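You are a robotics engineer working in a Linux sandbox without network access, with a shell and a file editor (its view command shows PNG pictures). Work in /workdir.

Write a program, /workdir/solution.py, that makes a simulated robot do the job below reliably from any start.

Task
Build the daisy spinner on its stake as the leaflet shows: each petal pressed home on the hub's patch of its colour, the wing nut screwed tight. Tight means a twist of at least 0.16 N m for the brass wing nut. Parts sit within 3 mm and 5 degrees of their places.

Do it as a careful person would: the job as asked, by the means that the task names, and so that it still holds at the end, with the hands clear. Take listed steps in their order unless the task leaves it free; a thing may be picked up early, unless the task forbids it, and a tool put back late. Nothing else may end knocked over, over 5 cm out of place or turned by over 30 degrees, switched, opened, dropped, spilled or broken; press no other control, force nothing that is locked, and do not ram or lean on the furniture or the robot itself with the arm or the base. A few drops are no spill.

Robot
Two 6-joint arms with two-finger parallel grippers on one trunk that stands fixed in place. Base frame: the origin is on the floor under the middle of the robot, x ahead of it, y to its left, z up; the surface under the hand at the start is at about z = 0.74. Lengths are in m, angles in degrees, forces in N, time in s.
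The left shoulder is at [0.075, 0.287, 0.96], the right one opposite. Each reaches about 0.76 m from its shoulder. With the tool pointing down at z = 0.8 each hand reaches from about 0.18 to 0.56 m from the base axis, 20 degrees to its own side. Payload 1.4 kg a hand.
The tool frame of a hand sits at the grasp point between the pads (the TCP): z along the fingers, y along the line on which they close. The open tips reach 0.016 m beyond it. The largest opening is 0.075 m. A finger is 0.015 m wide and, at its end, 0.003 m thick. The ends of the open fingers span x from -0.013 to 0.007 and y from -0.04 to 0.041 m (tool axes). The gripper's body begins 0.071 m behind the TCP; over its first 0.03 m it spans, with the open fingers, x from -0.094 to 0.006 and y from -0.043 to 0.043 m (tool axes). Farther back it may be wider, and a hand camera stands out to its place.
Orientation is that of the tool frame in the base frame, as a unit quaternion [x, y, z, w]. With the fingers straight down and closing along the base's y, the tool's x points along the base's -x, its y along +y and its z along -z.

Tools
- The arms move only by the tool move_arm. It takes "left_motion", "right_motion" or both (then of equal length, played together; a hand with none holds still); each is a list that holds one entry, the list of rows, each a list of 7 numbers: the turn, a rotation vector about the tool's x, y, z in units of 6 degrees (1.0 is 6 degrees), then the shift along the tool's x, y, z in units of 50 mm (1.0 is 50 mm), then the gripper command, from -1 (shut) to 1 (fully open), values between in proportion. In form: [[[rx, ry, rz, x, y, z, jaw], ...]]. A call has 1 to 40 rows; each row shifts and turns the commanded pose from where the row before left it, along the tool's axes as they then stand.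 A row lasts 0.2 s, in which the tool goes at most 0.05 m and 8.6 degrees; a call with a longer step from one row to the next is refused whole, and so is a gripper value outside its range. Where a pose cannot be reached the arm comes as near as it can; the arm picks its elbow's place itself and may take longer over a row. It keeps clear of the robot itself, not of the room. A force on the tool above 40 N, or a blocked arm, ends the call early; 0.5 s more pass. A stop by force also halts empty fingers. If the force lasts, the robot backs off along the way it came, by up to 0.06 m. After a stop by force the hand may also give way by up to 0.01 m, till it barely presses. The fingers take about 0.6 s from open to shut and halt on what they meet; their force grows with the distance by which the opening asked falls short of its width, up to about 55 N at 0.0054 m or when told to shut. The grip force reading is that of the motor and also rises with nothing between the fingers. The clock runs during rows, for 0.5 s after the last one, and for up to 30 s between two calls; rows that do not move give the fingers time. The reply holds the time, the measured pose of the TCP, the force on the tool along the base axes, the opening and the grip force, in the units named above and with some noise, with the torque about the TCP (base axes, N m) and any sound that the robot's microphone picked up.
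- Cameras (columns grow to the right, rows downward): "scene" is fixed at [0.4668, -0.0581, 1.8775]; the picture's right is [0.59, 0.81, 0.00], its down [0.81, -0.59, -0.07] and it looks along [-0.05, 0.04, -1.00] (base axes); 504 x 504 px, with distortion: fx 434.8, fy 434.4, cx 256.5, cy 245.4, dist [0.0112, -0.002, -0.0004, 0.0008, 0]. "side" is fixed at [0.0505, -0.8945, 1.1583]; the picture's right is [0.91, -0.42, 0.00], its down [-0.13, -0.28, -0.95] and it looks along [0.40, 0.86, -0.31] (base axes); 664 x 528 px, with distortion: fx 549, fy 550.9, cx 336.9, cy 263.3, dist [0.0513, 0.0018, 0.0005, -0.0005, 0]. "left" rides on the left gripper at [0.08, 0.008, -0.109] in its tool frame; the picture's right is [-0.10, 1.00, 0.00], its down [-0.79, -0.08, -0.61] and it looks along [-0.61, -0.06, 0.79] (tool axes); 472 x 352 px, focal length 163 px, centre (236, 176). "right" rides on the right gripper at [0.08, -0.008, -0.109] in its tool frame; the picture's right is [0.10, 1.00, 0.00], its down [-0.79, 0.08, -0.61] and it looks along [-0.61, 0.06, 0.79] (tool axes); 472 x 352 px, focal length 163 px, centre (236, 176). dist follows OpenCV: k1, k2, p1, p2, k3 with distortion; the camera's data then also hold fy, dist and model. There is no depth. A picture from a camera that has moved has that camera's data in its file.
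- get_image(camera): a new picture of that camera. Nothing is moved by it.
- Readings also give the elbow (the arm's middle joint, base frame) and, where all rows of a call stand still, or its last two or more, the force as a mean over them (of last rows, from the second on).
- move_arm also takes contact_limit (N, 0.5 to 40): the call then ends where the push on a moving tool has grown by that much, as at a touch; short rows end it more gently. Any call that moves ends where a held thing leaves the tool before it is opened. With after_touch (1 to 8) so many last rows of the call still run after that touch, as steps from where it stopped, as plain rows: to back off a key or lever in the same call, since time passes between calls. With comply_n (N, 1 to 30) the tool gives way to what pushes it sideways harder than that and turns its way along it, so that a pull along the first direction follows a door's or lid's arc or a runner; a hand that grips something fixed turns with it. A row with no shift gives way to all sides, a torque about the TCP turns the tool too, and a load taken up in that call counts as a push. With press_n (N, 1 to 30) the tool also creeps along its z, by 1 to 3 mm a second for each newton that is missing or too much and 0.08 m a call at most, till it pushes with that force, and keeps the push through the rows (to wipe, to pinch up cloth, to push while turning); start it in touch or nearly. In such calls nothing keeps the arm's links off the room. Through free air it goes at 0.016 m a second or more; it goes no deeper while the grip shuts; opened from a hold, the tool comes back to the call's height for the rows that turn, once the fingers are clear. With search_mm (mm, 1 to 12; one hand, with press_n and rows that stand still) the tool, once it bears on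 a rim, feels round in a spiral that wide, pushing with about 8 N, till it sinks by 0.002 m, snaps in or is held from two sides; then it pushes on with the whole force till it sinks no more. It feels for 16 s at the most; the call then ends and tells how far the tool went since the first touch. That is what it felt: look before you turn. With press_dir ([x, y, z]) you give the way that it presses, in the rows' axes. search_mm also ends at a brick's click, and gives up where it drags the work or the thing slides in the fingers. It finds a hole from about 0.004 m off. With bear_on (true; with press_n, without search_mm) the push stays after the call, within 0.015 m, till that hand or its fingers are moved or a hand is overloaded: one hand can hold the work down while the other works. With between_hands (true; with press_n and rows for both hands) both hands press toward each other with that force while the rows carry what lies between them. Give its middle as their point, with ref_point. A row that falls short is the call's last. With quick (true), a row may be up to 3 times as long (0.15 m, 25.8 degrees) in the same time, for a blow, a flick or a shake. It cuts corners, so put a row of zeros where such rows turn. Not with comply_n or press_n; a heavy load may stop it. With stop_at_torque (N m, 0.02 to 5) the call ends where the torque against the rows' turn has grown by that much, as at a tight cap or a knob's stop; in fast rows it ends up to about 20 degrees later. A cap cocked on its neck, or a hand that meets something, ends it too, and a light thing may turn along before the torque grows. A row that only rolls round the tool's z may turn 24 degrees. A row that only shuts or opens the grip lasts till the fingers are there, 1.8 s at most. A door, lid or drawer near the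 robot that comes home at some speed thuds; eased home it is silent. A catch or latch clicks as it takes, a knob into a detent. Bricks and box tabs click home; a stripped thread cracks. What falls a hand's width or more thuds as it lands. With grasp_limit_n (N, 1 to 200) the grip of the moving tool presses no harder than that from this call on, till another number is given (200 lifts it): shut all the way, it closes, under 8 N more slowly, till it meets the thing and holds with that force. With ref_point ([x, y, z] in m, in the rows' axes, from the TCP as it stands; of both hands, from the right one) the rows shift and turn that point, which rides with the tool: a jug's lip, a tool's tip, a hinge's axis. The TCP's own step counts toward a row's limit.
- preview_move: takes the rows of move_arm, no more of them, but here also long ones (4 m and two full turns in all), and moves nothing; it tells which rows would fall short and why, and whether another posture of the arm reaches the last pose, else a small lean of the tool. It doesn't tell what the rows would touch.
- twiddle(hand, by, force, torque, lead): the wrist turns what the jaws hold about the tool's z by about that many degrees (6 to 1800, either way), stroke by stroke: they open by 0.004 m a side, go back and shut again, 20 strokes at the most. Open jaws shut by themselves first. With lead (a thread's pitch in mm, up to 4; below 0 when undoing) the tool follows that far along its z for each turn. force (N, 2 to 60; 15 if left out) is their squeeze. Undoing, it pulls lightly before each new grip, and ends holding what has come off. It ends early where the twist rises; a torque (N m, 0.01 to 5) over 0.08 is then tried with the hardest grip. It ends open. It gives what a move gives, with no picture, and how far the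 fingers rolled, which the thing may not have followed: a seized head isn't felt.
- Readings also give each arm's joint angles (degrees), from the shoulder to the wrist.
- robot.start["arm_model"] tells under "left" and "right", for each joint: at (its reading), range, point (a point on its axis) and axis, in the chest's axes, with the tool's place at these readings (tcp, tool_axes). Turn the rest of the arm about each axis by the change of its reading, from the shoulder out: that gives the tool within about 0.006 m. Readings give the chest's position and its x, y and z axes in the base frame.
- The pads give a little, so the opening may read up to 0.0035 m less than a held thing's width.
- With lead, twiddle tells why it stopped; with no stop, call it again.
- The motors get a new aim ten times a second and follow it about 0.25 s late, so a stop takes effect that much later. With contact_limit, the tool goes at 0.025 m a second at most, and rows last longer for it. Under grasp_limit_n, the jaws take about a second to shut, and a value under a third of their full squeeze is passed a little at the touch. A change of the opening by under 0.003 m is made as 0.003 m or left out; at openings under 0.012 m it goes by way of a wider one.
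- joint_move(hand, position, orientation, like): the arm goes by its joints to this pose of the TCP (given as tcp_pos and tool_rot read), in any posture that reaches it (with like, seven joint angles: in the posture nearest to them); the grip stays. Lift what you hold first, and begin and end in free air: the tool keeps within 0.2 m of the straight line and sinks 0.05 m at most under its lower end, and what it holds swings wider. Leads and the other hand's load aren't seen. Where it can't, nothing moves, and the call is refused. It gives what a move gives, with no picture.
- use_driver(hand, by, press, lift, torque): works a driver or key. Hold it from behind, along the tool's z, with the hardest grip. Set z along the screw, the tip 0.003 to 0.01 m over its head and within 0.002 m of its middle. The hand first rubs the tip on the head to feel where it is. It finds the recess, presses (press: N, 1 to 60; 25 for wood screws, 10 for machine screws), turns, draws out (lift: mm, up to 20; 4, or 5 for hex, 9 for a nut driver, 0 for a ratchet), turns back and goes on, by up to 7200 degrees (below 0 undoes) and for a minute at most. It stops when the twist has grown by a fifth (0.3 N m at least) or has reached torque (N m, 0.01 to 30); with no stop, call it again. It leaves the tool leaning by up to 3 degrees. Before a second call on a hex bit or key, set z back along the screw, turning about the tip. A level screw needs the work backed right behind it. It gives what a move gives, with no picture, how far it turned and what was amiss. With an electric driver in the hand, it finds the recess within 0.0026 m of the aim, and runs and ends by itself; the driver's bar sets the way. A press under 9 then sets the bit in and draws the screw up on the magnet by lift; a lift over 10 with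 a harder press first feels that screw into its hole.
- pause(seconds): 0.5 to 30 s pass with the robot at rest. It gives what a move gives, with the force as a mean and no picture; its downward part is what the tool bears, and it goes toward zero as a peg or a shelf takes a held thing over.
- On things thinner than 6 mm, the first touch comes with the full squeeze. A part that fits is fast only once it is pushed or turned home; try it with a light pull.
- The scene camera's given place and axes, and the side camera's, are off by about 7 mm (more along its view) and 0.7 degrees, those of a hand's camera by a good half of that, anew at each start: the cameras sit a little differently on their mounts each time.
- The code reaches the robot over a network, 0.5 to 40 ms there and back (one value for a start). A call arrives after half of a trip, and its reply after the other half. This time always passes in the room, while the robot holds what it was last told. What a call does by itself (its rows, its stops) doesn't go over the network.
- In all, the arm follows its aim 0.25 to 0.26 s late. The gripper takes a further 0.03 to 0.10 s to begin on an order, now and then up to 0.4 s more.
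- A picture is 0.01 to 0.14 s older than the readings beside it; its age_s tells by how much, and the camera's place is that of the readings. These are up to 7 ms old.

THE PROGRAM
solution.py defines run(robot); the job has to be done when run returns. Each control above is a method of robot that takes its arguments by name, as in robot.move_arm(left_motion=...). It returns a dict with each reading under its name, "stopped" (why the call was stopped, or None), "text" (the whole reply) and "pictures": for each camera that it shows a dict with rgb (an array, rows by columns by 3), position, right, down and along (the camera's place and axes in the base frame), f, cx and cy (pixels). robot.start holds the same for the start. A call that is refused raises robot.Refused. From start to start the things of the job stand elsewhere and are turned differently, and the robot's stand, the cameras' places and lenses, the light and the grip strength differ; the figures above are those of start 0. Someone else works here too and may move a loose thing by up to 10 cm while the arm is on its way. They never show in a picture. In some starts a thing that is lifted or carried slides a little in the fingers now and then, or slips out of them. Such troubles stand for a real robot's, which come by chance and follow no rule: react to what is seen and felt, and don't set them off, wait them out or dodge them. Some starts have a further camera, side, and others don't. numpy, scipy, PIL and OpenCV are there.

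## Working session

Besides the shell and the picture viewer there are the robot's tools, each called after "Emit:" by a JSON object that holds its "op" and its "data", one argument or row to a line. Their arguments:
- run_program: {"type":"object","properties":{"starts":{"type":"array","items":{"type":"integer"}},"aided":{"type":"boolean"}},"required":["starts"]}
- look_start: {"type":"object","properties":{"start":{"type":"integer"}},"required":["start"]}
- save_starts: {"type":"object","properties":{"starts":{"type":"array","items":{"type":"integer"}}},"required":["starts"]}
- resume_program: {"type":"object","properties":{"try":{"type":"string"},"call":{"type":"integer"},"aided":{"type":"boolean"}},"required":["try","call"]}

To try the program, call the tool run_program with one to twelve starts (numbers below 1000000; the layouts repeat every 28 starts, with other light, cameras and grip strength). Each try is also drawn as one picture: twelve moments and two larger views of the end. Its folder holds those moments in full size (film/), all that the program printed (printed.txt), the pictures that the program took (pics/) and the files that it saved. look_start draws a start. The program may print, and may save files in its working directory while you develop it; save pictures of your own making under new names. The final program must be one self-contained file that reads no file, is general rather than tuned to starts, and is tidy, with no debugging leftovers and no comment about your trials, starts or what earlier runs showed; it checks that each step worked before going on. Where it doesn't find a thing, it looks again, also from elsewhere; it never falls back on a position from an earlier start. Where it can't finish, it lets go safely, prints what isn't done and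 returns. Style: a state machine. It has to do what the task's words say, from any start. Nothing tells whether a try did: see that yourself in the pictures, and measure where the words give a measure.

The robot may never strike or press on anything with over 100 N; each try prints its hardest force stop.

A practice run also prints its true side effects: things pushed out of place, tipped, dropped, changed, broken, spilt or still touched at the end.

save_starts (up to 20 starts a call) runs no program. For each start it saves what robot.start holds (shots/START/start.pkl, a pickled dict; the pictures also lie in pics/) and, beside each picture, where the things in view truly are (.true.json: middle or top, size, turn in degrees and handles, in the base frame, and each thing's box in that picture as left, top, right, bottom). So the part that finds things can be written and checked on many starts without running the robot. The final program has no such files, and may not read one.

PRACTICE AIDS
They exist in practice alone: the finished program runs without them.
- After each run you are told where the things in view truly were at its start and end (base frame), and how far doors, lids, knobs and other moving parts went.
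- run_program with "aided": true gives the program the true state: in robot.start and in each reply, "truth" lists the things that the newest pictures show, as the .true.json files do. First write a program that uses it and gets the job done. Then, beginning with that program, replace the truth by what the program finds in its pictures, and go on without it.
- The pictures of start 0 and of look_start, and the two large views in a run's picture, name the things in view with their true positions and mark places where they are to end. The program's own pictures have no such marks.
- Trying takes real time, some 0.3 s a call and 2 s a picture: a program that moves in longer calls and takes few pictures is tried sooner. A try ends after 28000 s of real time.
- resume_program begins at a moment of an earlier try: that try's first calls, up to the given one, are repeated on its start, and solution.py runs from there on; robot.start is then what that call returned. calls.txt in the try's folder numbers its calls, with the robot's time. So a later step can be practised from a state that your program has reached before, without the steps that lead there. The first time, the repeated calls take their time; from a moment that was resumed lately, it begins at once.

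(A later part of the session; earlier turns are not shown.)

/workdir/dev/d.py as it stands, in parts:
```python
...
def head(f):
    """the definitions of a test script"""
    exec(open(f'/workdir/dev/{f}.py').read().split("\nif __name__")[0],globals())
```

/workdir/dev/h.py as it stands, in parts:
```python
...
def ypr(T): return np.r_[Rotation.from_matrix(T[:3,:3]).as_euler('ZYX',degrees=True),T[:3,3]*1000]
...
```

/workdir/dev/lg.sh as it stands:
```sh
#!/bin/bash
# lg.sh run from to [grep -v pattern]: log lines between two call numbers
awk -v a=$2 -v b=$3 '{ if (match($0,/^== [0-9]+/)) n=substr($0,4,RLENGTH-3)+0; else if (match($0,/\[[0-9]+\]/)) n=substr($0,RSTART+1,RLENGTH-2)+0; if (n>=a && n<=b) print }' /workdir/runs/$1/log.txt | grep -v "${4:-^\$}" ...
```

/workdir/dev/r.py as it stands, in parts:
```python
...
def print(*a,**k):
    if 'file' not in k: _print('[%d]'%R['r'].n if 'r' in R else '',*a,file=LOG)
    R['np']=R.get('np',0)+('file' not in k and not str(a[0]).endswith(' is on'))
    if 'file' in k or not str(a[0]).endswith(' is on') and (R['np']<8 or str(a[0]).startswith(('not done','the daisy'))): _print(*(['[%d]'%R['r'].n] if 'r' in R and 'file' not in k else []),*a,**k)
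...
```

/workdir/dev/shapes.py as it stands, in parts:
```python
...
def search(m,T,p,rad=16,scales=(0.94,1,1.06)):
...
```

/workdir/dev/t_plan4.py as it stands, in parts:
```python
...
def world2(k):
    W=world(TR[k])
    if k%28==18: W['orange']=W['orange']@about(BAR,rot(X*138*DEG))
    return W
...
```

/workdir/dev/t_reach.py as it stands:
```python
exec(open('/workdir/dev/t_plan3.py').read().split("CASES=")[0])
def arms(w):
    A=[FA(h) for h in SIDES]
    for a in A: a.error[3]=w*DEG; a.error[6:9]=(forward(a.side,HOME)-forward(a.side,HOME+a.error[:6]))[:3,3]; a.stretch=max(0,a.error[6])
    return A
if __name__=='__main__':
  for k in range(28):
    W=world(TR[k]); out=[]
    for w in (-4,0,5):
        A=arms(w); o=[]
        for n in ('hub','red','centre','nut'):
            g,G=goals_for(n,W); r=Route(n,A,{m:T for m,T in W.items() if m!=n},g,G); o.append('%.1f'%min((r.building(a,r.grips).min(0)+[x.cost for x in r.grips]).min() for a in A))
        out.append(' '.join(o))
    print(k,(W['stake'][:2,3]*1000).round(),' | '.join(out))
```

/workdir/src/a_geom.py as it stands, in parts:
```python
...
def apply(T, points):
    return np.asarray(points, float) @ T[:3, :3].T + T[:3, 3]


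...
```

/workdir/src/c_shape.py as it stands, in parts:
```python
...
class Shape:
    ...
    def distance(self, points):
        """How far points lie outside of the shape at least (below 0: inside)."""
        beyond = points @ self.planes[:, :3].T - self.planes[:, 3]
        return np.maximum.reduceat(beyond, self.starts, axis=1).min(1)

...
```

View /workdir/shots/4/pics/000_scene.png

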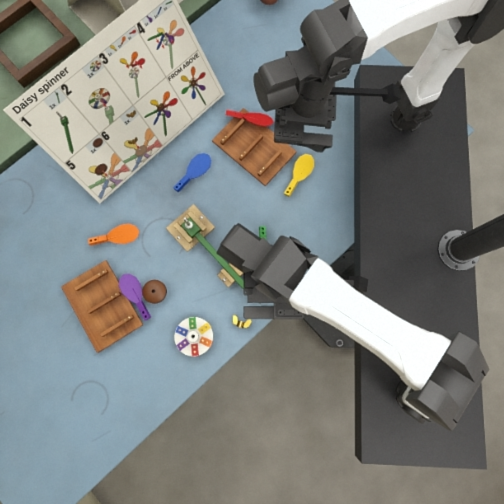

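```bash
cd /workdir; cat dev/d.py | head -60; cat dev/t_plan4.py | head -30; cat > /tmp/a.py <<'P'
exec(open('/workdir/dev/d.py').read()); head('t_plan4')
for k in range(28):
    w=world2(k); A=arms(0)
    out=[]
    for n in ORDER:
        T=w[n]
        if n in PATCHES:
            d=[min(a.distance(apply(T,x*X)) for a in A) for x in (0,0.08)]
            if max(d)>0.6: out.append('%s root %.3f blade %.3f'%(n,*d))
        else:
            d=min(a.distance(T[:3,3]) for a in A)
            if d>0.58: out.append('%s %.3f'%(n,d))
    if out: print(k,out)
print(ypr(world2(4)['orange']))
P
python3 /tmp/a.py
```

```text
"""dev: helpers that go with the final modules"""
exec(open('/workdir/dev/h.py').read())
def stake_truth(t):
    a=(t['yaw']+90)*DEG; return pose(rot(Z*a),(t['centre'][0],t['centre'][1],TABLE))@shift(0.1175)
def petal_truth(t):
    col=t['name'].split()[0]; return pose(rot(Z*(t['yaw']+PATCHES[col])*DEG)@rot(-X*t['tilt']*DEG),t['centre'])@shift(-0.049,0,-0.0073)
def world(tr):
    W={'robot':np.eye(4)}; W['stake']=W['cradle']=stake_truth(tr['spinner stake'])
    for n,t in tr.items():
        c=np.array(t['centre']); R=rot(Z*t['yaw']*DEG)
        if n.endswith(' petal'): W[n.split()[0]]=petal_truth(t)
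        elif 'rack' in n: W[('first' if 'left' in n else 'second')+' rack']=pose(R,(*c[:2],TABLE))
        elif 'hub' in n: W['hub']=pose(R,(*c[:2],TABLE))
        elif 'centre' in n: W['centre']=pose(R,(*c[:2],c[2]-0.008))
        elif 'nut' in n: W['nut']=pose(R@rot(X*90*DEG),c)@shift(z=-0.0125)
        elif 'leaflet' in n: W['leaflet']=pose(R@rot(Z*90*DEG),(*c[:2],TABLE))@shift(-0.0965)
    return W
TR=pickle.load(open('/workdir/dev/truths.pkl','rb'))
START=int(os.getcwd().split('start')[-1]) if '_start' in os.getcwd() else None
def pack(p,width=0.075):
    d=dict(p.__dict__); d['shares']={}; d['rgb']=np.clip(np.round(p.rgb*(p.table_colour/TABLE_COLOUR)),0,255).astype(np.uint8); d['blockers']=[(None,T) for s,T in p.blockers]; d['width']=width; return d
def unpack(d):
    p=Picture.__new__(Picture); p.__dict__.update(d); p.rgb=(p.rgb*(TABLE_COLOUR/p.table_colour)).astype(np.float32); p.shares={}; p.blockers=[(hand_shape_seen(d['width']),T) for s,T in d['blockers']]; return p
PARTS=['hub','yellow','orange','red','purple','blue','green','centre','nut']
import json
def from_file(f,tc=None):
    d=json.load(open(f[:-4]+'.json')); d['rgb']=np.array(Image.open(f).convert('RGB')); return d
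def head(f):
    """the definitions of a test script"""
    exec(open(f'/workdir/dev/{f}.py').read().split("\nif __name__")[0],globals())
exec(open('/workdir/dev/t_reach.py').read().split("if __name__")[0])
def fence(W):
    xy=CORNER+CELL*(np.moveaxis(np.indices(CELLS),0,2)+0.5); S=W['stake']
    return (xy-S[:2,3])@S[:2,0]<-0.28
def world2(k):
    W=world(TR[k])
    if k%28==18: W['orange']=W['orange']@about(BAR,rot(X*138*DEG))
    return W
def tell(n,W,res):
    c,a,g,S=res
    if a is None: return 'INF'
    d=inv(W[n])@S; t=apply(g.pose,TIP*Z)*1000
    return '%.0f%s%s'%(c,a.side[0],('' if n not in PATCHES else '(sk%.0f r%.0f x%.0f)'%(rotvec(S[:3,:3]@W[n][:3,:3].T)[2]/DEG,ypr(S)[2],t[0]))+('ax' if n=='nut' and g.width<0.016 else ''))
if __name__=='__main__':
  A=arms(0)
  for k in (map(int,sys.argv[1:]) if len(sys.argv)>1 else range(28)):
    W=world2(k); out=[]; t0=time.time()
    for n in PARTS:
        g,G=goals_for(n,W); r=Route(n,A,{m:T for m,T in W.items() if m!=n},fence(W),g,G); res=r.best_take(W[n],False)
        if res[0]>(16 if n!='nut' else 19): 
            out.append(n+' '+tell(n,W,res)+' @%.0f,%.0f'%tuple(W[n][:2,3]*1000)); c,a,tool,S=r.best_push(W[n])
            if a: 
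                W2=dict(W); W2[n]=S@W[n]; out[-1]+=' PUSH %.0f%s lean%.0f %s -> %s'%(c,a.side[0],angle_between(tool[:3,2],-Z)/DEG,(S[:2,3]*1000).round(),tell(n,W2,r.best_take(W2[n],False)))
    print(k,'%.0fs'%(time.time()-t0),' | '.join(out),flush=True)
0 ['red root 0.603 blade 0.579', 'blue root 0.541 blade 0.616', 'green root 0.536 blade 0.610']
4 ['orange root 0.773 blade 0.694', 'purple root 0.594 blade 0.654', 'centre 0.594']
5 ['blue root 0.583 blade 0.654']
6 ['orange root 0.622 blade 0.560']
8 ['orange root 0.576 blade 0.647', 'nut 0.639']
9 ['orange root 0.662 blade 0.613', 'red root 0.661 blade 0.616', 'purple root 0.581 blade 0.643', 'centre 0.623']
11 ['red root 0.591 blade 0.601']
12 ['purple root 0.563 blade 0.619']
14 ['orange root 0.676 blade 0.638']
15 ['orange root 0.679 blade 0.690', 'red root 0.552 blade 0.629']
21 ['yellow root 0.574 blade 0.634', 'blue root 0.642 blade 0.582']
22 ['purple root 0.563 blade 0.626']
26 ['orange root 0.569 blade 0.606', 'centre 0.648']
27 ['blue root 0.659 blade 0.598', 'centre 0.634']
[-163.      0.    -13.    775.38   -6.1   740.89]
```

```bash
cd /workdir; grep -n -i -A22 "def petal" src/d_things.py | head -50; grep -n "BLADE\|PETAL_TIP\|^BAR" src/[cd]*.py | head; grep -l "o60" runs/0[345]*/log.txt; grep -h -A14 "best_take.*o60" runs/04[25]*/log.txt runs/050*/log.txt | sed 's/  */ /g' | cut -c1-150 | head -50; cat dev/t_reach.py | head -20
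```

```text
95:def petal_shape(colour):
96-    """The origin is under the root, between its two holes, and x points along the blade."""
97-    shape = Shape().box(-11.9, 33, -6.9, 6.9, 0, 11.5, colour)
98-    for x in (-5.5, 5.5):
99-        shape.mark(ring(2.87, 11.5, 10, (x, 0))).mark(ring(2.87, 0, 10, (x, 0)), normal=-Z)
100-    half = [(33.1, 7.4), (48.4, 17), (70.3, 23.55), (90.3, 22), (104.2, 13.1), (109.8, 0.8)]
101-    blade = np.array(half + [(x, -y) for x, y in half[::-1]])
102-    faces = [apply(BLADE, np.column_stack([blade, np.full(len(blade), z)]) * MM) / MM for z in (-0.9, 0.9)]
103-    return shape.loft(*faces, paint=colour).done()
104-
105-
106-def centre_shape():
107-    """The origin is under its middle."""
108-    shape = Shape().loft(ring(28, 0, 40), ring(28, 9.5, 40), ring(16, 14.1, 40), ring(4, 15.8, 40), paint='brown')
109-    shape.mark(ring(4.15, 15.8, 12)).done()
110-    shape.creased |= abs(shape.points[:, 2] - 9.5 * MM) < 0.1 * MM
111-    return shape
112-
113-
114-def nut_shape():
115-    """The origin is in the middle of its foot, z is its axis and the wings stand out along x."""
116-    shape = Shape().drum(8.45, 0, 14, 20, paint='brass')
117-    wing = np.array([(7.5, 3.1), (15.05, 2.2), (19.9, 8.2), (22.7, 20.2), (18.8, 24.6), (12.7, 21.2), (7.5, 12.2)])
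src/d_things.py:7:BLADE = shift(z=0.0072) @ turn(X, 27.7 * DEG)
src/d_things.py:8:PETAL_TIP, BAR = np.array([0.11, 0, 0.0072]), np.array([0.011, 0, 0.00575])
src/d_things.py:102:    faces = [apply(BLADE, np.column_stack([blade, np.full(len(blade), z)]) * MM) / MM for z in (-0.9, 0.9)]
runs/042_start14/log.txt
runs/044_start12/log.txt
runs/044_start14/log.txt
 [178] best_take [154.4 -0. -13. 727.3 48.6 741.6] True ((left,[ 141.1 40. -180. 528.3 -79.2 757.6]),(right,[ 159.9 40. -180. 542.2 -77.7 757.6]),(rig
 [178] best_push [154.4 -0. -13. 727.3 48.6 741.6] ((left,[ 141.1 40. -180. 528.3 -79.2 757.6]),(right,[ 159.9 40. -180. 542.2 -77.7 757.6]),(right,[-
 [178] best_take [154.4 -0. -13. 727.3 18.6 741.6] True -> (inf,None,None,None) 
== 178 t295 cpu40 take orange aside left
 [181] sight orange [154.4 -0. -13. 727.3 48.6 741.6] -> [154. -0.1 -12.8 729. 46.6 741. ] 
 [183] sight orange [154. -0.1 -12.8 729. 46.6 741. ] -> [154. 1.1 -12.7 728.7 47.2 742.1] 
 [184] down miss [1.4 0.6 5.1] F[-2. 0. 3.]
 [185] sight orange [154. 1.1 -12.7 728.7 47.2 742.1] -> [153.9 1.3 -12.5 729.2 46.8 742. ] 
 ! [186] stopped in row 1 (left hand): the held thing left the tool; the commanded pose is now the measured one None []
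[186] take: the left arm was stopped: stopped in row 1 (left hand): the held thing left the tool; the commanded pose is now the measured one
== 186 t307 cpu40 recover orange aside left
 [187] grip 0.0255 -> None w25.5
== 189 t310 cpu40 calibrate orange aside left
== 189 t310 cpu40 choose orange aside left
== 189 t310 cpu40 study orange aside left
exec(open('/workdir/dev/t_plan3.py').read().split("CASES=")[0])
def arms(w):
    A=[FA(h) for h in SIDES]
    for a in A: a.error[3]=w*DEG; a.error[6:9]=(forward(a.side,HOME)-forward(a.side,HOME+a.error[:6]))[:3,3]; a.stretch=max(0,a.error[6])
    return A
if __name__=='__main__':
  for k in range(28):
    W=world(TR[k]); out=[]
    for w in (-4,0,5):
        A=arms(w); o=[]
        for n in ('hub','red','centre','nut'):
            g,G=goals_for(n,W); r=Route(n,A,{m:T for m,T in W.items() if m!=n},g,G); o.append('%.1f'%min((r.building(a,r.grips).min(0)+[x.cost for x in r.grips]).min() for a in A))
        out.append(' '.join(o))
    print(k,(W['stake'][:2,3]*1000).round(),' | '.join(out))
```

```bash
cd /workdir; for r in 042_start14 044_start12 044_start14; do echo "--- $r"; grep -n "o60" runs/$r/log.txt | sed 's/  */ /g' | sed 's/((.*-> / ... -> /' | cut -c1-170; grep -A16 "best_take.*o60" runs/$r/log.txt | grep "grip\|check_hold\|! \|take:" | sed 's/  */ /g' | cut -c1-150; done; ls runs | tail -45 | tr '\n' ' '; timeout 900 python3 dev/t_sim.py 14 9 15 4
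```

```text
--- 042_start14
135: [178] best_take [154.4 -0. -13. 727.3 48.6 741.6] True  ... -> (25,left,G(p-44 [85. 1. 4.] o60),[154.4 -0. -13. 727.3 48.6 741.6]) 
 ! [186] stopped in row 1 (left hand): the held thing left the tool; the commanded pose is now the measured one None []
[186] take: the left arm was stopped: stopped in row 1 (left hand): the held thing left the tool; the commanded pose is now the measured one
 [187] grip 0.0255 -> None w25.5
--- 044_start12
45: [82] best_take [-65.6 0. -13. 599.6 202.4 741.6] True -> (21.38,left,G(p44 [77. 1. 4.] o60),[-65.6 0. -13. 599.6 202.4 741.6]) 
55: [92] best_put left G(p53 [79. -0. 8.] o60) True -> ([-90. 0. -13. 279. 321.9 741.6],[-90. 0. -13. 279. 321.9 741.6]) 
 [90] grip 0 12 -> None w45.5
 [92] check_hold -> 0.4867 chg [ 0.3 8.6 0.9 -1.6 -0.7 8.5] plan [ 0.3 8.6 0.9 -3.1 -0.6 8. ] w45.5
 [95] check_hold -> 0.625 chg [-3.8 -2.6 -0.4 0.9 -0.7 -0.1] plan [-3.4 5.9 0.8 -2.1 -1.2 7.7] w45.5
 [98] grip 0.0535 -> None w53.5
--- 044_start14
95: [153] best_take [132.7 0. -13. 697.5 13.2 741.6] True -> (24.6,left,G(p-44 [75. 1. 4.] o60),[132.7 0. -13. 697.5 13.2 741.6]) 
042_start0 042_start11 042_start14 042_start15 042_start18 042_start3 042_start5 042_start7 042_start8 042_start9 043_start3 044_start1 044_start10 044_start12 044_start14 044_start15 044_start2 044_start20 044_start24 044_start3 044_start6 045_start1 045_start10 045_start12 045_start13 045_start15 045_start2 045_start20 045_start24 045_start3 045_start6 046_start24 047_start24 048_start24 049_start24 050_start16 050_start17 050_start19 050_start21 050_start22 050_start23 050_start24 050_start25 050_start26 050_start27 14 67s 18 pur-lv nut-lv PUSHorange ora-l!v hub-l yel-rv yel-l ora-r cen-lv red-l pur-l blu-rv blu-l gre-lv gre-l cen-l nut-lv nut-l
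9 55s 17 pur-lv cen-lv ora-l!v PUSHred red-lv hub-l yel-l ora-l red-l pur-l blu-rv blu-l gre-lv gre-l cen-l nut-lv nut-l
15 43s 15 pur-lv nut-rv red-rv ora-rv hub-l yel-r ora-r red-l pur-l blu-rv blu-l gre-lv gre-r cen-l nut-r
4 13s 3 blu-rv cen-lv FAIL there is no way to get hold of the orange
```

```bash
cd /workdir; cat src/l_build.py src/j_spinner.py
```

```text
# ---------------------------------------------------- building the spinner

PUSH_RADIUS = 0.035
# The twist read at the wrist, friction included, at which the nut is surely tight.
TIGHT_TWIST = 0.45


class Builder(Hands):
    """What the working hand does at the spinner."""

    def __init__(self, robot, scene, spinner):
        super().__init__(robot, scene)
        self.spinner = spinner
        self.nut_level, self.nut_pitch, self.nut_missed = None, None, 0

    def sight_spinner(self, over, distances):
        """Measures the spinner and the held part from both sides of a pose over it, at the first distance (mm) in reach."""
        pictures = []
        for side in (-1, 1):
            for across in distances:
                if self.arm.reaches(beside(over, 0, side * across), 3):
                    self.go(beside(over, 0, side * across))
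                    pictures.append(self.arm.look())
                    self.check_square(pictures[-1])
                    pictures[-1].blockers.append((SHAPES[self.part], inv(self.arm.mount) @ self.held))
                    break
        if not pictures:
            raise Setback('the spinner cannot be looked at')
        self.spinner.track(pictures)

    # hub, centre and nut

    def over_axle(self, R):
        """Brings the held part over the axle, once both have been measured."""
        over = pose(R, self.spinner.axle(AXLE_END + 0.022)) @ inv(self.held)
        self.sight_spinner(over, SHAPES[self.part].radius / MM + np.array([28, 8]))
        self.go(over)

    def hop(self, R, top, bottom, offset):
        """Aims the held part at the axle from one height and lowers it toward another. Returns the height reached."""
        start = beside(pose(R, self.spinner.axle(top)) @ inv(self.held), *offset)
        if self.held_at()[2, 3] < self.spinner.axle(top)[2] - 0.002:
            self.arm.move(shift(z=self.spinner.axle(top)[2] - self.held_at()[2, 3]) @ self.arm.pose, 0.03, free=False)
        self.arm.settle(start)
        self.arm.move(shift(z=bottom - top) @ start, 0.02, free=False)
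        return self.held_at()[2, 3] - self.spinner.axle(0)[2]

    def thread_on(self, R):
        """Slips the hub or the centre down the axle."""
        self.over_axle(R)
        entry = next((offset for offset in 1.8 * TRIES[:9]
                      if self.hop(R, AXLE_END + 0.005, SHOULDER + 0.001, offset) < AXLE_END - 0.0055), None)
        if entry is None or all(self.hop(R, SHOULDER + 0.004, SHOULDER - 0.012, entry + offset) > SHOULDER - 0.005
                                for offset in TRIES[:9]):
            raise Setback(f'the {self.part} did not go down the axle')
        seat = pose(R, self.spinner.axle(LEVELS[self.part]))
        self.arm.move(beside(shift(z=-0.002) @ seat @ inv(self.held), *entry / 2), 0.03, free=False)
        if self.held_at()[2, 3] > seat[2, 3] + 0.006:
            raise Setback(f'the {self.part} jammed on the axle')
        return seat

    def start_nut(self, R):
        """Sets the nut on the thread, where it sinks lower than when it stands on the axle's end."""
        self.over_axle(R)
        self.nut_level, self.nut_missed = LEVELS['nut'], 0
        top, bottom = AXLE_END + 0.005, LEVELS['nut'] - 0.004
        on_the_end = self.hop(R, top, bottom, (0, 5.5))
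        for offset in TRIES:
            if self.hop(R, top, bottom, offset) < on_the_end - 0.003:
                return pose(R, self.spinner.axle(LEVELS['nut']))
        raise Setback('the nut did not find the thread')

    # petals

    def pushing_strokes(self, arm, by):
        """The fingertips' poses along an arc that turns the hub, from the gap between two patches that lies best."""
        hub, sense, options = self.scene.places['hub'], np.sign(by), []
        out, relief = outward(arm, hub[:3, 3]), Relief(self.scene.without(*self.spinner.built))
        for colour, angle in PATCHES.items():
            pushed = heading(hub[:3, 0]) + angle * DEG
            aslant = pushed + by - out
            reach = (0.0069 if colour in self.spinner.built else 0.0025) + 0.0035 * abs(math.cos(aslant)) + 0.004 * abs(math.sin(aslant))
            first, last = pushed - sense * 30 * DEG, pushed + by - sense * reach / PUSH_RADIUS
            angles = np.linspace(first, last, 3 + int(abs(last - first) / (6 * DEG)))
            farthest = max(abs(wrap(angle - out - math.pi)) for angle in angles)
            for lean in (22, 32, 42):
                poses = np.array([tool_pose(out, lean * DEG, apply(pose(rot(Z * angle), hub[:3, 3]), (PUSH_RADIUS, 0, 0.015 + lean / 22e3)))
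                                  for angle in (*angles, last - sense * 7 * DEG)])
                options.append((effort(arm, relief, poses, (0,)).max() + 2 * farthest + lean / 40, poses))
        return min(options, key=lambda option: option[0])

    def look_at_spinner(self):
        """Looks at the spinner from over the side that faces the arm."""
        point = self.spinner.axle(LEVELS['centre'])
        for lean in (22, 32, 42, 12):
            T = pose(leaning(self.arm, point, lean, 0), point + 0.07 * Z - 0.03 * rot(Z * outward(self.arm, point))[:, 0])
            if self.arm.reaches(T, 4):
                self.go(T)
                return self.spinner.track([self.arm.look()])
        raise Setback(f'the {self.arm.side} arm cannot look at the spinner')

    def turn_hub(self, by):
        arm = self.arm
        cost, poses = self.pushing_strokes(arm, by)
        if not np.isfinite(cost):
            raise Setback(f'the {arm.side} arm cannot turn the hub')
        self.go(shift(z=0.035) @ poses[0])
        arm.settle(shift(z=0.014) @ poses[0], 1.5 * MM)
        arm.move(poses[0], 0.03, free=False)
        if arm.pose[2, 3] > poses[0][2, 3] + 0.004:
            raise Setback('the fingertips did not get down between the patches')
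        arm.follow([arm.solve(T) for T in poses[1:-1]], free=False)
        arm.move(poses[-1], 0.03, free=False)
        self.rise()
        self.spinner.put_hub(self.scene.places['hub'] @ turn(Z, by))
        self.spinner.track([arm.look()])

    def seat(self):
        return self.scene.places['hub'] @ mounting(self.part)

    def sight_seat(self):
        """Measures the held petal and the hub. Returns the petal's pose on its patch."""
        picture = self.arm.look()
        self.check_square(picture)
        self.spinner.track([picture], self.carried(), anew=False)
        return self.seat()

    def seat_petal(self):
        """Brings the held petal's holes down over the pegs of its patch. Returns the pose that it was aimed at."""
        arm = self.arm
        self.sight_spinner(shift(z=HOVER) @ self.seat() @ inv(self.held), (60, 40, 0))
        seat = self.seat()
        self.go(shift(z=HOVER) @ seat @ inv(self.held))
        for offset in TRIES[:9]:
            for _ in range(3):
                aim = seat @ shift(z=0.012) @ inv(self.held)
                arm.move(aim, 0.04)
                seat = self.sight_seat()
                if gap(aim @ self.held, seat @ shift(z=0.012))[0] < 0.002:
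                    break
            over = beside(seat @ shift(z=0.011) @ inv(self.held), *offset)
            arm.settle(over)
            snaps = arm.snaps
            arm.move(shift(z=-0.012) @ over, 0.012, free=False)
            if arm.snaps > snaps or (inv(seat) @ self.held_at())[2, 3] < 0.0045:
                return seat
        raise Setback(f'the {self.part} petal did not go over its pegs')

    def press_petal(self, seat, snaps):
        """Lines the petal up with its patch while it is loose on the pegs, and presses it till it snaps home."""
        arm, held = self.arm, self.held

        def bear(force):
            arm.push([seat @ turn(Y, 2.5 * DEG) @ shift(z=-0.001) @ inv(held)] * 3, -force * Z)

        for _ in range(5):
            bear(1.5)
            askew = twist(inv(self.sight_seat()) @ self.held_at())[2]
            if arm.snaps > snaps or abs(askew) < 1.2 * DEG:
                break
            seat = seat @ turn(Z, -0.8 * askew)
        for force in (7, 14, 21, 28):
            if arm.snaps == snaps:
                bear(force)
        arm.push([seat @ inv(held)] * 2, -1.5 * Z)

    # the nut on its thread

    def at_nut(self, yaw, pitch):
        """The tool's pose with the pads' middle on the nut's wings."""
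        ahead = 0.015 * math.tan(pitch - 25 * DEG) * rot(Z * yaw)[:, 0]
        return tool_pose(yaw, pitch, self.spinner.axle(self.nut_level + 0.004) + ahead)

    def yaw_ranges(self, arm):
        """For each pitch of the hand, the widest range of yaws through which it can turn the nut."""
        yaws = outward(arm, self.spinner.axle(0)) + np.radians(np.arange(-120, 121, 4))
        relief, ranges = Relief(self.scene.without('nut', 'stake', 'centre')), {}
        for pitch in np.radians([14, 20, 26, 32, 38, 44]):
            poses = np.array([self.at_nut(yaw, pitch) for yaw in yaws])
            runs = ndimage.label(arm.reaches(poses, 2.5) & (relief.lack(poses, (0.06,), (FAIR,))[:, 0] < 0))[0]
            if runs.any():
                widest = yaws[runs == np.bincount(runs[runs > 0]).argmax()]
                ranges[pitch] = widest.min(), widest.max()
        return ranges

    def wings(self):
        return heading(self.scene.places['nut'][:3, 0])

    def see_nut(self, anew=False):
        """Measures the centre and the turn of the nut on top of it."""
        picture, shape = self.arm.look(), SHAPES['nut']
        self.spinner.track([picture], [(shape, self.scene.places['nut'])], anew)
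        options = []
        for yaw in (0, 30, -30, 60, -60, 90):
            T = pose(rot(Z * (self.wings() + yaw * DEG)), self.spinner.axle(self.nut_level))
            T = fit(shape, T, [picture], leeway(1, 12, 1.5, 1.5), (5, 4, *FINE))[0]
            options.append((likeness(shape, T, picture)[0], T))
            if options[-1][0] > WELL_SEEN:
                break
        score, T = max(options, key=lambda option: option[0])
        self.nut_missed = self.nut_missed + 1 if score < 0.3 else 0
        if self.nut_missed:
            raise Setback('the nut was not seen on the axle')
        self.scene.places['nut'] = pose(rot(Z * heading(T[:3, 0])), self.spinner.axle(self.nut_level))
        return score

    def around_nut(self, yaw, pitch):
        """Brings the open fingers around the nut."""
        arm = self.arm
        if self.nut_pitch == pitch:
            now = yaw + wrap(heading(-arm.pose[:3, 0]) - outward(arm, arm.pose[:3, 3])) - wrap(yaw - outward(arm, arm.pose[:3, 3]))
            arm.follow([arm.solve(self.at_nut(step, pitch)) for step in np.linspace(now, yaw, 2 + int(abs(yaw - now) / (8 * DEG)))[1:]])
        else:
            self.leave_nut()
            arm.opening = 0.06
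            self.go(shift(z=0.035) @ self.at_nut(yaw, pitch))
            self.see_nut(anew=True)
            arm.move(self.at_nut(yaw, pitch), 0.04)
            self.nut_pitch = pitch
        self.see_nut()

    def leave_nut(self):
        if self.nut_pitch is not None:
            self.nut_pitch = None
            self.arm.grip(0.06)
            self.rise(0.04)

    def twist_nut(self, yaws, pitch, **options):
        """Turns the gripping hand through some yaws, bearing lightly toward the stake's place in its cradle."""
        home = np.clip((self.scene.places['cradle'][:3, 3] - self.spinner.axle(0)) * (1, 1, 0), -0.001, 0.001)
        way = [self.arm.solve(shift(*home - 0.0015 * Z) @ self.at_nut(yaw, pitch)) for yaw in yaws]
        self.arm.follow(way, free=False, **options)

    def release_nut(self, start):
        """Opens the fingers and notes how far the hand has turned since it gripped. Returns that angle."""
        turned = (start - heading(-self.arm.pose[:3, 0]) + 0.5) % (2 * math.pi) - 0.5
        self.scene.places['nut'] = self.scene.places['nut'] @ turn(Z, -turned)
        self.nut_level = max(NUT_HOME, self.nut_level - THREAD_PITCH * turned / (2 * math.pi))
        self.arm.grip(0.06)
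        return turned

    def run_nut(self, pitch, low, high):
        """One clockwise stroke, with the nut held by its body or by its wings' tips. Returns whether it met resistance."""
        def start():
            by_body = high - max(0, (high - self.wings() + 12 * DEG) % math.pi - 24 * DEG)
            by_tips = high - (high - self.wings() + 88 * DEG) % math.pi
            return max(by_body, by_tips - 10 * DEG) if by_body > by_tips - 10 * DEG else by_tips

        self.around_nut(start(), pitch)
        yaw = start()
        if abs(wrap(heading(-self.arm.pose[:3, 0]) - yaw)) > 15 * DEG:
            self.around_nut(yaw, pitch)
        self.arm.settle(self.at_nut(yaw, pitch), 1.5 * MM)
        self.arm.grip(0, 25)
        resisted = False
        try:
            self.twist_nut(np.linspace(yaw, low, 2 + int((yaw - low) / (6 * DEG)))[1:], pitch, stop_at_torque=0.12)
        except Setback:
            resisted = True
        self.release_nut(yaw)
        return resisted

    def tightening_grips(self):
        """Costs, arms, pitches and yaws for grips that lie aslant on the wings, ahead of them in the sense of the thread."""
        options = []
        for arm in self.arms:
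            for pitch, (low, high) in self.yaw_ranges(arm).items():
                for yaw in np.arange(low + 6 * DEG, high + 1e-6, 2 * DEG):
                    ahead = (self.wings() - yaw) % math.pi
                    cost = abs(ahead / DEG - 58) + 0.3 * max(0, 30 - (yaw - low) / DEG) + 0.1 * pitch / DEG + 6 * (arm is not self.arm)
                    if 30 * DEG < ahead < 88 * DEG:
                        options.append((cost, arm, pitch, yaw, low))
        return options

    def tighten_nut(self, pitch, yaw, low):
        """Squeezes the wings and turns on in small steps. Returns the greatest twist that the nut bore."""
        arm, wings = self.arm, self.wings()
        self.around_nut(yaw, pitch)
        yaw = max(low, yaw + np.clip(wrap(2 * (self.wings() - wings)) / 2, -15 * DEG, 4 * DEG))
        arm.settle(self.at_nut(yaw, pitch), 1.5 * MM)
        at_ease = arm.moment[2]
        arm.grip(0, 30 if (self.wings() - yaw) % math.pi < 66 * DEG else 50)
        twists = [arm.moment[2] - at_ease]
        for step in np.arange(yaw - 3 * DEG, max(low - 2 * DEG, yaw - 37 * DEG), -3 * DEG):
            if twists[-1] > TIGHT_TWIST:
                break
            self.twist_nut([step] * 2, pitch)
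            twists.append(arm.moment[2] - at_ease)
        self.release_nut(yaw)
        return max(twists)
# -------------------------------------------------------------- the spinner

ORDER = ('hub', 'yellow', 'orange', 'red', 'purple', 'blue', 'green', 'centre', 'nut')
# Heights over the table: the parts' undersides as they are put on, the axle's shoulder, its end, and the tight nut's foot.
LEVELS = {'hub': 0.036, 'centre': 0.060, 'nut': 0.0837}
SHOULDER, AXLE_END, NUT_HOME = 0.076, 0.089, 0.076
THREAD_PITCH = 0.00125


def mounting(name):
    """A built part's pose in the hub's frame."""
    if name in PATCHES:
        return turn(Z, PATCHES[name] * DEG) @ shift(0.0291, 0, 0.0118)
    return shift(z=LEVELS[name] - LEVELS['hub'])


@functools.lru_cache(2)
def rotor_shape(names):
    shape = Shape()
    for name in names:
        shape.add(SHAPES[name], mounting(name))
    return shape.done(3)


class Spinner:
    """The stake and what has been built on it."""

    def __init__(self, scene):
        self.scene, self.places, self.built = scene, scene.places, []

    @property
    def due(self):
        return next((name for name in ORDER if name not in self.built), None)

    @property
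    def loose(self):
        return [name for name in LOOSE if name not in self.built]

    @property
    def rotor(self):
        return tuple(name for name in self.built if name != 'nut')

    def axle(self, level):
        """The point of the axle at a height, as it was last seen."""
        if not self.built:
            return apply(self.places['stake'], level * Z)
        name = 'centre' if 'centre' in self.built else 'hub'
        return apply(self.places[name], 0.012 * Z) + (level - LEVELS[name] - 0.012) * Z

    def hub_for(self, colour):
        """The hub's pose with a colour's patch over the shaft, where the stake can bear a push."""
        yaw = heading(self.places['stake'][:3, 0]) + (180 - PATCHES[colour]) * DEG
        return pose(rot(Z * yaw), self.axle(LEVELS['hub']))

    def turn_needed(self, colour):
        return wrap(heading(self.hub_for(colour)[:3, 0]) - heading(self.places['hub'][:3, 0]))

    def goals(self, name):
        """The poses in which a part may be built in, each with a cost."""
        if name in PATCHES:
            return [((self.places['hub'] if name == self.due else self.hub_for(name)) @ mounting(name), 0.0)]
        first = self.hub_for(ORDER[1]) @ mounting(name)
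        return [(first @ turn(Z, yaw * DEG), 2.0 * (name == 'hub' and yaw > 0)) for yaw in range(0, 360, 15)]

    def outlook(self, name):
        """The fixed things and the spinner, as they will be when a part is due."""
        places = self.scene.without(*self.loose)
        if name in ('centre', 'nut') and name != self.due:
            places['rotor'] = shift(z=-0.008) @ places['stake']
        elif name != self.due:
            places['hub'] = self.hub_for(name)
        return places

    def put_hub(self, T):
        for name in self.rotor:
            self.places[name] = T @ mounting(name)

    def spin_seen(self, picture, fronts):
        """How far the hub has turned from its last pose, by where its colours show."""
        yaws, scores = np.radians(np.arange(-180, 180, 3)), 0
        turns = np.array([self.places['hub'] @ turn(Z, yaw) for yaw in yaws])
        for colour in PATCHES:
            along = [(x, y, 0.008) for x in (15, 30, 55, 75, 95) for y in (-3, 3)] if colour in self.built else \
                [(x, y, 0.0) for x in (-10, 0, 10) for y in (-5, 5)]
            points = apply(mounting(colour), np.array(along) * (MM, MM, 1))
            points = (points @ turns[:, :3, :3].transpose(0, 2, 1) + turns[:, None, :3, 3]).reshape(-1, 3)
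            shares = sample(picture.share(colour), picture.project(points)[None])[0]
            scores = scores + np.where(picture.shows(points, fronts), shares, 0.3).reshape(len(yaws), -1).mean(1)
        return yaws[np.argmax(ndimage.gaussian_filter1d(scores, 1.5, mode='wrap') - 0.05 * abs(yaws))]

    def track_stake(self, pictures):
        """Fits the cradle to some pictures, and then the stake that lies loose in it."""
        T = self.places['stake']
        T = (search(SHAPES[STAND], [T], pictures[0], 0.015) or [(0, T)])[0][1]
        T = fit(SHAPES[STAND], T, pictures, leeway(1, 2, 6, 4), COARSE)[0]
        cradle = fit(SHAPES['cradle'], T, pictures, leeway(1, 2, 6, 4), FINE, [(SHAPES['stake'], T)])[0]
        score = np.mean([likeness(SHAPES['cradle'], cradle, picture, [(SHAPES['stake'], cradle)])[0] for picture in pictures])
        if score < 0.3:
            raise Setback('the cradle was not seen where it should be')
        self.places['cradle'] = cradle
        self.places['stake'] = fit(SHAPES['stake'], cradle, pictures, leeway(0.3, 0.5, 2, 0.3), (FINE[0], *FINE),
                                   [(SHAPES['cradle'], cradle)])[0]
        return score

    def track(self, pictures, fronts=(), anew=True):
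        """Fits the stake, or what is built on it, to some pictures."""
        if not self.built:
            return self.track_stake(pictures)
        fronts, name, T = list(fronts), 'centre' if 'centre' in self.built else 'hub', self.places['hub']
        if anew:
            shape, T = rotor_shape(self.rotor), T @ turn(Z, self.spin_seen(pictures[0], fronts))
            T = (search(shape, [T], pictures[0], 0.02, fronts) or [(0, T)])[0][1]
            T = fit(shape, frame(Z, T[:3, 0], T[:3, 3]), pictures, leeway(1.5, 5, 8, 3), COARSE[1:], fronts)[0]
        fronts += [(SHAPES[other], T @ mounting(other)) for other in self.rotor if other != name]
        known = leeway(1.5, 3, 3, 2.5) if anew else leeway(1, 2, 2, 1)
        T = fit(SHAPES[name], T @ mounting(name), pictures, known, (FINE[0], *FINE), fronts)[0]
        score = np.mean([likeness(SHAPES[name], T, picture, fronts)[0] for picture in pictures])
        if score < 0.3:
            raise Setback(f'the {name} was not seen where it should be')
        self.put_hub(T @ inv(mounting(name)))
        return score
```

```bash
cd /workdir; grep -c "hop ->" runs/050*/log.txt | tr '\n' ' '; echo; W=140 dev/lg.sh 050_start27 186 222 "update\|best_"
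```

```text
runs/050_start16/log.txt:0 runs/050_start17/log.txt:0 runs/050_start19/log.txt:0 runs/050_start21/log.txt:0 runs/050_start22/log.txt:0 runs/050_start23/log.txt:0 runs/050_start24/log.txt:0 runs/050_start25/log.txt:0 runs/050_start26/log.txt:0 runs/050_start27/log.txt:0 
 [187] check_hold -> 0.8536 chg [-0.1 -0. 0. -0. -0. -0.1] plan [-0.1 1. 0.7 0.7 -0.2 0.2] w13.1
 [187] track ((.,[179.9 -0.8 -0.2 498.8 54. 800.8])) -> 0.6735 [59.7 0.4 0.1 530.2 53. 777.8]
 [187] sight_seat -> [179.7 -0.3 0.3 501.2 53.3 789.8] rel [-0.5 -0.5 0.3 2.4 -0.6 11. ]
 [191] settle x4 miss [0.6 -0.4 1. ] F[-1. 0. 0.]
 [192] down miss [2.4 -0.3 8.2] F[-0. 0. 6.]
 [194] check_hold -> 0.8417 chg [-0.3 0.1 -0. -0.1 -0. -0.1] plan [-0.5 1.1 0.7 0.7 -0.3 0.1] w13.1
 [194] track ((.,[179.9 -0.2 -0.2 502.5 54.2 801.1])) -> 0.689 [60. 0.4 0.2 530.3 53.1 777.6]
 [194] sight_seat -> [180. -0.4 0.2 501.3 53.2 789.6] rel [-0.4 0.2 -0.1 -1.1 -1. 11.5]
 [198] settle x4 miss [-0.2 0.2 0.7] F[-1. 0. -0.]
 [199] down miss [1.9 0.2 8.1] F[-0. 1. 4.]
 [201] check_hold -> 0.8342 chg [0.2 -0.1 -0.2 0.1 0.2 0.2] plan [-0.2 1. 0.6 0.8 -0.1 0.3] w13.1
 [201] track ((.,[179.7 -0.8 0.5 500.5 52.6 798.9])) -> 0.6907 [60.1 0.2 0.1 530.1 52.5 778. ]
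 [201] sight_seat -> [-179.9 -0.2 0.2 501.1 52.5 789.9] rel [0.3 -0.6 -0.4 0.7 -0.1 9. ]
 [205] settle x4 miss [-1.1 0. 0.2] F[0. -1. -0.]
 [206] down miss [-0.6 -1.1 8. ] F[-1. -0. 5.]
 [208] check_hold -> 0.8467 chg [-0. -0. 0.1 -0. -0.1 -0.1] plan [-0.3 1. 0.6 0.7 -0.2 0.2] w13.1
 [208] track ((.,[-179.9 -0.4 0.1 499.2 53.5 801.8])) -> 0.6865 [60. 0.3 0.2 529.5 52.8 776.9]
 [208] sight_seat -> [180. -0.3 0.1 500.4 52.9 788.9] rel [0. -0. 0.1 1.3 -0.6 12.9]
 [212] settle x4 miss [-1.3 0.1 -0.6] F[-1. -0. 0.]
 [213] down miss [0.3 -1.5 8.7] F[-2. 1. 4.]
 [215] check_hold -> 0.8405 chg [0. 0. -0.1 0. 0.1 0. ] plan [-0.3 1. 0.5 0.7 -0.1 0.2] w13.1
 [215] track ((.,[179.9 -0.1 0.2 502.7 51.7 798.8])) -> 0.6683 [57.6 -0.1 -0.1 530. 52.5 777.6]
 [215] sight_seat -> [177.6 0.2 -0.1 500.9 53.7 789.3] rel [0.3 -0.3 2.3 -1.9 1.9 9.4]
 [216] settle x1 miss [0.4 0. 0.2] F[2. -1. 0.]
 [217] down miss [0.7 -0.5 8.5] F[-1. 1. 4.]
 [219] check_hold -> 0.8447 chg [0. 0.1 0. -0.1 -0. 0. ] plan [-0.2 1.1 0.5 0.7 -0.1 0.2] w13.1
 [219] track ((.,[177.3 -0.3 0. 497.8 53. 800.1])) -> 0.6458 [57.7 0.3 0.1 530.1 52.5 777.7]
 [219] sight_seat -> [177.7 -0.3 0.2 501.1 53.7 789.6] rel [-0.1 -0. -0.4 3.4 0.8 10.5]
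 [221] settle x2 miss [0.3 -0.4 0.2] F[-0. -1. 1.]
 [222] down miss [0.9 -0.3 8.3] F[-1. 1. 7.]
[222] build_petal: the yellow petal did not go over its pegs
== 222 t315 cpu21 recover yellow left
```

```bash
cd /workdir; W=140 dev/lg.sh 050_start27 150 187 "update" | grep -v "check_hold\|track"; echo ...;  W=140 dev/lg.sh 050_start27 222 275 "update\|sight " | grep -v "track"; grep -h "SEAT" runs/050*/log.txt | sed 's/  */ /g; s/\[ /[/' | awk '{print $3,$4,$5,$6,$7,$8}' | tr -d '[]' | python3 -c "
import sys,numpy as np
a=np.array([[float(v) for v in l.split()] for l in sys.stdin]); print(a.mean(0).round(2),a.std(0).round(2),len(a))"
```

```text
 [152] sight yellow [88.8 0. -13. 403.4 -174.5 741.6] -> [88.5 2.1 -12.8 404.2 -175.3 746.3] 
 [154] sight yellow [88.5 2.1 -12.8 404.2 -175.3 746.3] -> [89.1 0.9 -8.6 403.3 -175.5 746. ] 
 [155] down miss [1.9 0.8 2.8] F[-0. 0. 3.]
 [156] sight yellow [89.1 0.9 -8.6 403.3 -175.5 746. ] -> [88.3 1.3 -10.7 402.5 -174.4 746.7] 
 [157] grip 0 200 -> None w13.1
== 159 t252 cpu19 carry yellow left
 [159] best_put left G(p-23 [-0. 0. 6.] o28) False -> ([-179.1 -0.9 0.9 500.1 49.9 790.9],None) 
== 159 t252 cpu19 build_petal yellow left
 [169] sight_seat -> [-178.9 -0.6 -0. 501.5 52.3 789.1] rel [-0.3 -0.1 -0.4 -1.6 0.6 16.2]
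 [173] settle x4 miss [-0.3 0.1 -0.5] F[1. -0. -2.]
 [174] down miss [1.8 -0.8 7.2] F[-0. -0. 1.]
 [176] sight_seat -> [-179.5 -0.4 0.1 500.6 52.5 789.8] rel [-0. -0.5 0.5 0.4 -0.5 7.9]
 [180] settle x4 miss [0.8 -0.8 1.1] F[1. -0. 0.]
 [181] down miss [-0.3 -1.6 8.2] F[-1. -1. 7.]
 [183] sight_seat -> [179.7 -0.3 0.2 500.8 53. 789.7] rel [-0.1 -0.7 1. 3.9 -1. 10.3]
 [184] settle x1 miss [0.3 -0.2 0.5] F[-1. 1. 0.]
 [185] down miss [1.5 0.3 8.4] F[-1. 1. 3.]
 [187] sight_seat -> [179.7 -0.3 0.3 501.2 53.3 789.8] rel [-0.5 -0.5 0.3 2.4 -0.6 11. ]
...
 [222] down miss [0.9 -0.3 8.3] F[-1. 1. 7.]
[222] build_petal: the yellow petal did not go over its pegs
== 222 t315 cpu21 recover yellow left
== 224 t317 cpu21 carry yellow aside left
 [224] best_put left G(p-23 [-0. 0. 6.] o28) True -> ([-120. 0. -13. 341.5 187.4 741.6],[-120. 0. -13. 341.5 187.4 741.6]) 
 [227] check_hold -> 0.9051 chg [0.1 -0.3 -0. 0. -0. -0.2] plan [-0.1 0.8 0.4 0.7 -0.1 0.1] w13.1
 [227] bare ((.,[-120. -0. -12.6 341.2 186. 789.7])) -> True 
 [229] down miss [0.4 -0.5 4.3] F[-2. -0. 4.]
 [230] grip 0.0218 -> None w22.2
== 231 t328 cpu22 choose yellow aside left
== 231 t328 cpu22 study yellow left
== 237 t336 cpu23 decide yellow left
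 [237] best_take [-121.1 0. -13. 343.5 184.4 741.6] False -> (2.716,right,G(p-36 [0. 0. 6.] o28),[-121.1 0. -7. 344. 184.1 741.4]) 
== 237 t336 cpu23 take yellow left
 [245] down miss [0.9 0.3 1.8] F[0. 0. 1.]
 [247] grip 0 200 -> None w13.1
 [249] check_hold -> 0.8762 chg [1.6 -2.1 -0.2 0.8 0.5 -0. ] plan [1.6 -2.1 -0.2 1.1 0.5 -1.7] w13.1
== 249 t356 cpu24 carry yellow right
 [249] best_put right G(p-38 [-0. -0. 8.] o28) False -> ([177.7 -0.3 0.2 501.1 53.7 789.6],None) 
== 249 t356 cpu24 build_petal yellow right
 [252] check_hold -> 0.8172 chg [-0.2 0.3 -0.1 -0.3 -0. -0. ] plan [1.5 -1.9 -0.3 0.8 0.5 -1.8] w13.1
 [255] check_hold -> 0.8176 chg [0.1 -0.2 0.1 0.2 0.1 -0. ] plan [1.6 -2.1 -0.3 1. 0.5 -1.8] w13.1
 [259] check_hold -> 0.8 chg [0.1 -0.2 -0. -0.1 0. -0.1] plan [1.7 -2.3 -0.3 0.9 0.6 -1.9] w13.1
 [259] sight_seat -> [177.6 -0.5 -0.2 500.7 52. 788.8] rel [0.9 -0.2 0.1 0.4 1.1 14.8]
 [263] settle x4 miss [1.6 0.4 0.4] F[2. 2. -1.]
 [264] down miss [2.8 1.3 9.6] F[-1. -1. 4.]
 [266] check_hold -> 0.8329 chg [-0.2 0.3 0.1 -0. -0.1 0.1] plan [1.4 -2. -0.2 0.9 0.4 -1.8] w13.1
 [266] sight_seat -> [177.4 0.1 -0.4 500.9 52.3 789.6] rel [-0. -0.2 0.1 -0. 1.1 9.2]
 [270] settle x4 miss [-0.4 1.9 -0.9] F[0. -0. 1.]
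 [271] down miss [1.9 3.1 8.7] F[-2. -2. 3.]
 [273] check_hold -> 0.8191 chg [-0.4 -0. 0.1 -0.2 -0.1 -0.1] plan [1. -2. -0.2 0.7 0.4 -1.9] w13.1
 [273] sight_seat -> [177.1 -0.3 -0.3 500.6 52.8 789.7] rel [-0.1 -0.2 0.5 2.1 0.7 10.3]
 [275] settle x2 miss [-0.1 -0.2 -1.3] F[-0. 0. -0.]
[ 0.21 -0.46 -0.01 -0.35  0.04  0.2 ] [0.65 0.53 0.87 0.11 0.19 0.12] 60
```

```bash
cd /workdir; cat > dev/pegs.py <<'P'
"""statistics of the tries to bring a petal over its pegs"""
import glob,re,sys,numpy as np,collections
rows=[]; first=collections.Counter(); tried=collections.Counter()
for f in sorted(sum((glob.glob(f'/workdir/runs/{p}_*/log.txt') for p in sys.argv[1:]),[])):
    inb=False
    for l in open(f):
        if l.startswith('=='):
            inb='build_petal' in l; k=0; s=None
        elif inb and 'settle' in l: s=[float(v) for v in re.search(r'miss \[(.*?)\]',l).group(1).split()]
        elif inb and 'down miss' in l and s is not None:
            d=[float(v) for v in re.search(r'miss \[(.*?)\]',l).group(1).split()]
            ok=d[2]<5.5; rows.append((k,ok,*s,*d)); tried[k]+=1; first[k]+=ok; k+=1; s=None
print({k:(first[k],tried[k]) for k in sorted(tried)})
a=np.array(rows)
for name,m in (('ok',a[:,1]>0),('fail',a[:,1]==0)):
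    b=a[m&(a[:,0]==0)]; print(name,len(b),'settle',b[:,2:5].mean(0).round(2),b[:,2:5].std(0).round(2),'down',b[:,5:].mean(0).round(2),b[:,5:].std(0).round(2))
b=a[a[:,0]==0]
for lo,hi in ((0,.4),(.4,.7),(.7,1),(1,1.4),(1.4,9)):
    r=np.hypot(b[:,2],b[:,3]); m=(r>=lo)&(r<hi); r2=np.hypot(b[:,5],b[:,6]); m2=(r2>=lo)&(r2<hi)
    print(lo,hi,'by settle',int(b[m,1].sum()),m.sum(),'by down',int(b[m2,1].sum()),m2.sum())
print(np.histogram(a[:,7],np.arange(0,12))[0])
P
python3 dev/pegs.py 042 045 050
```

```text
{0: (100, 176), 1: (33, 76), 2: (7, 43), 3: (15, 36), 4: (1, 20), 5: (6, 19), 6: (0, 13), 7: (4, 13), 8: (1, 9)}
ok 100 settle [-0.12  0.1  -0.3 ] [0.7  0.6  0.89] down [0.2  0.02 2.18] [0.57 0.67 0.75]
fail 76 settle [0.24 0.14 0.18] [0.9  0.68 0.9 ] down [1.28 0.12 8.38] [0.95 1.47 0.95]
0 0.4 by settle 31 51 by down 22 25
0.4 0.7 by settle 26 45 by down 25 26
0.7 1 by settle 17 23 by down 23 33
1 1.4 by settle 12 28 by down 24 37
1.4 9 by settle 14 29 by down 6 55
[12 64 66 14  8  2 20 77 94 46  0]
```

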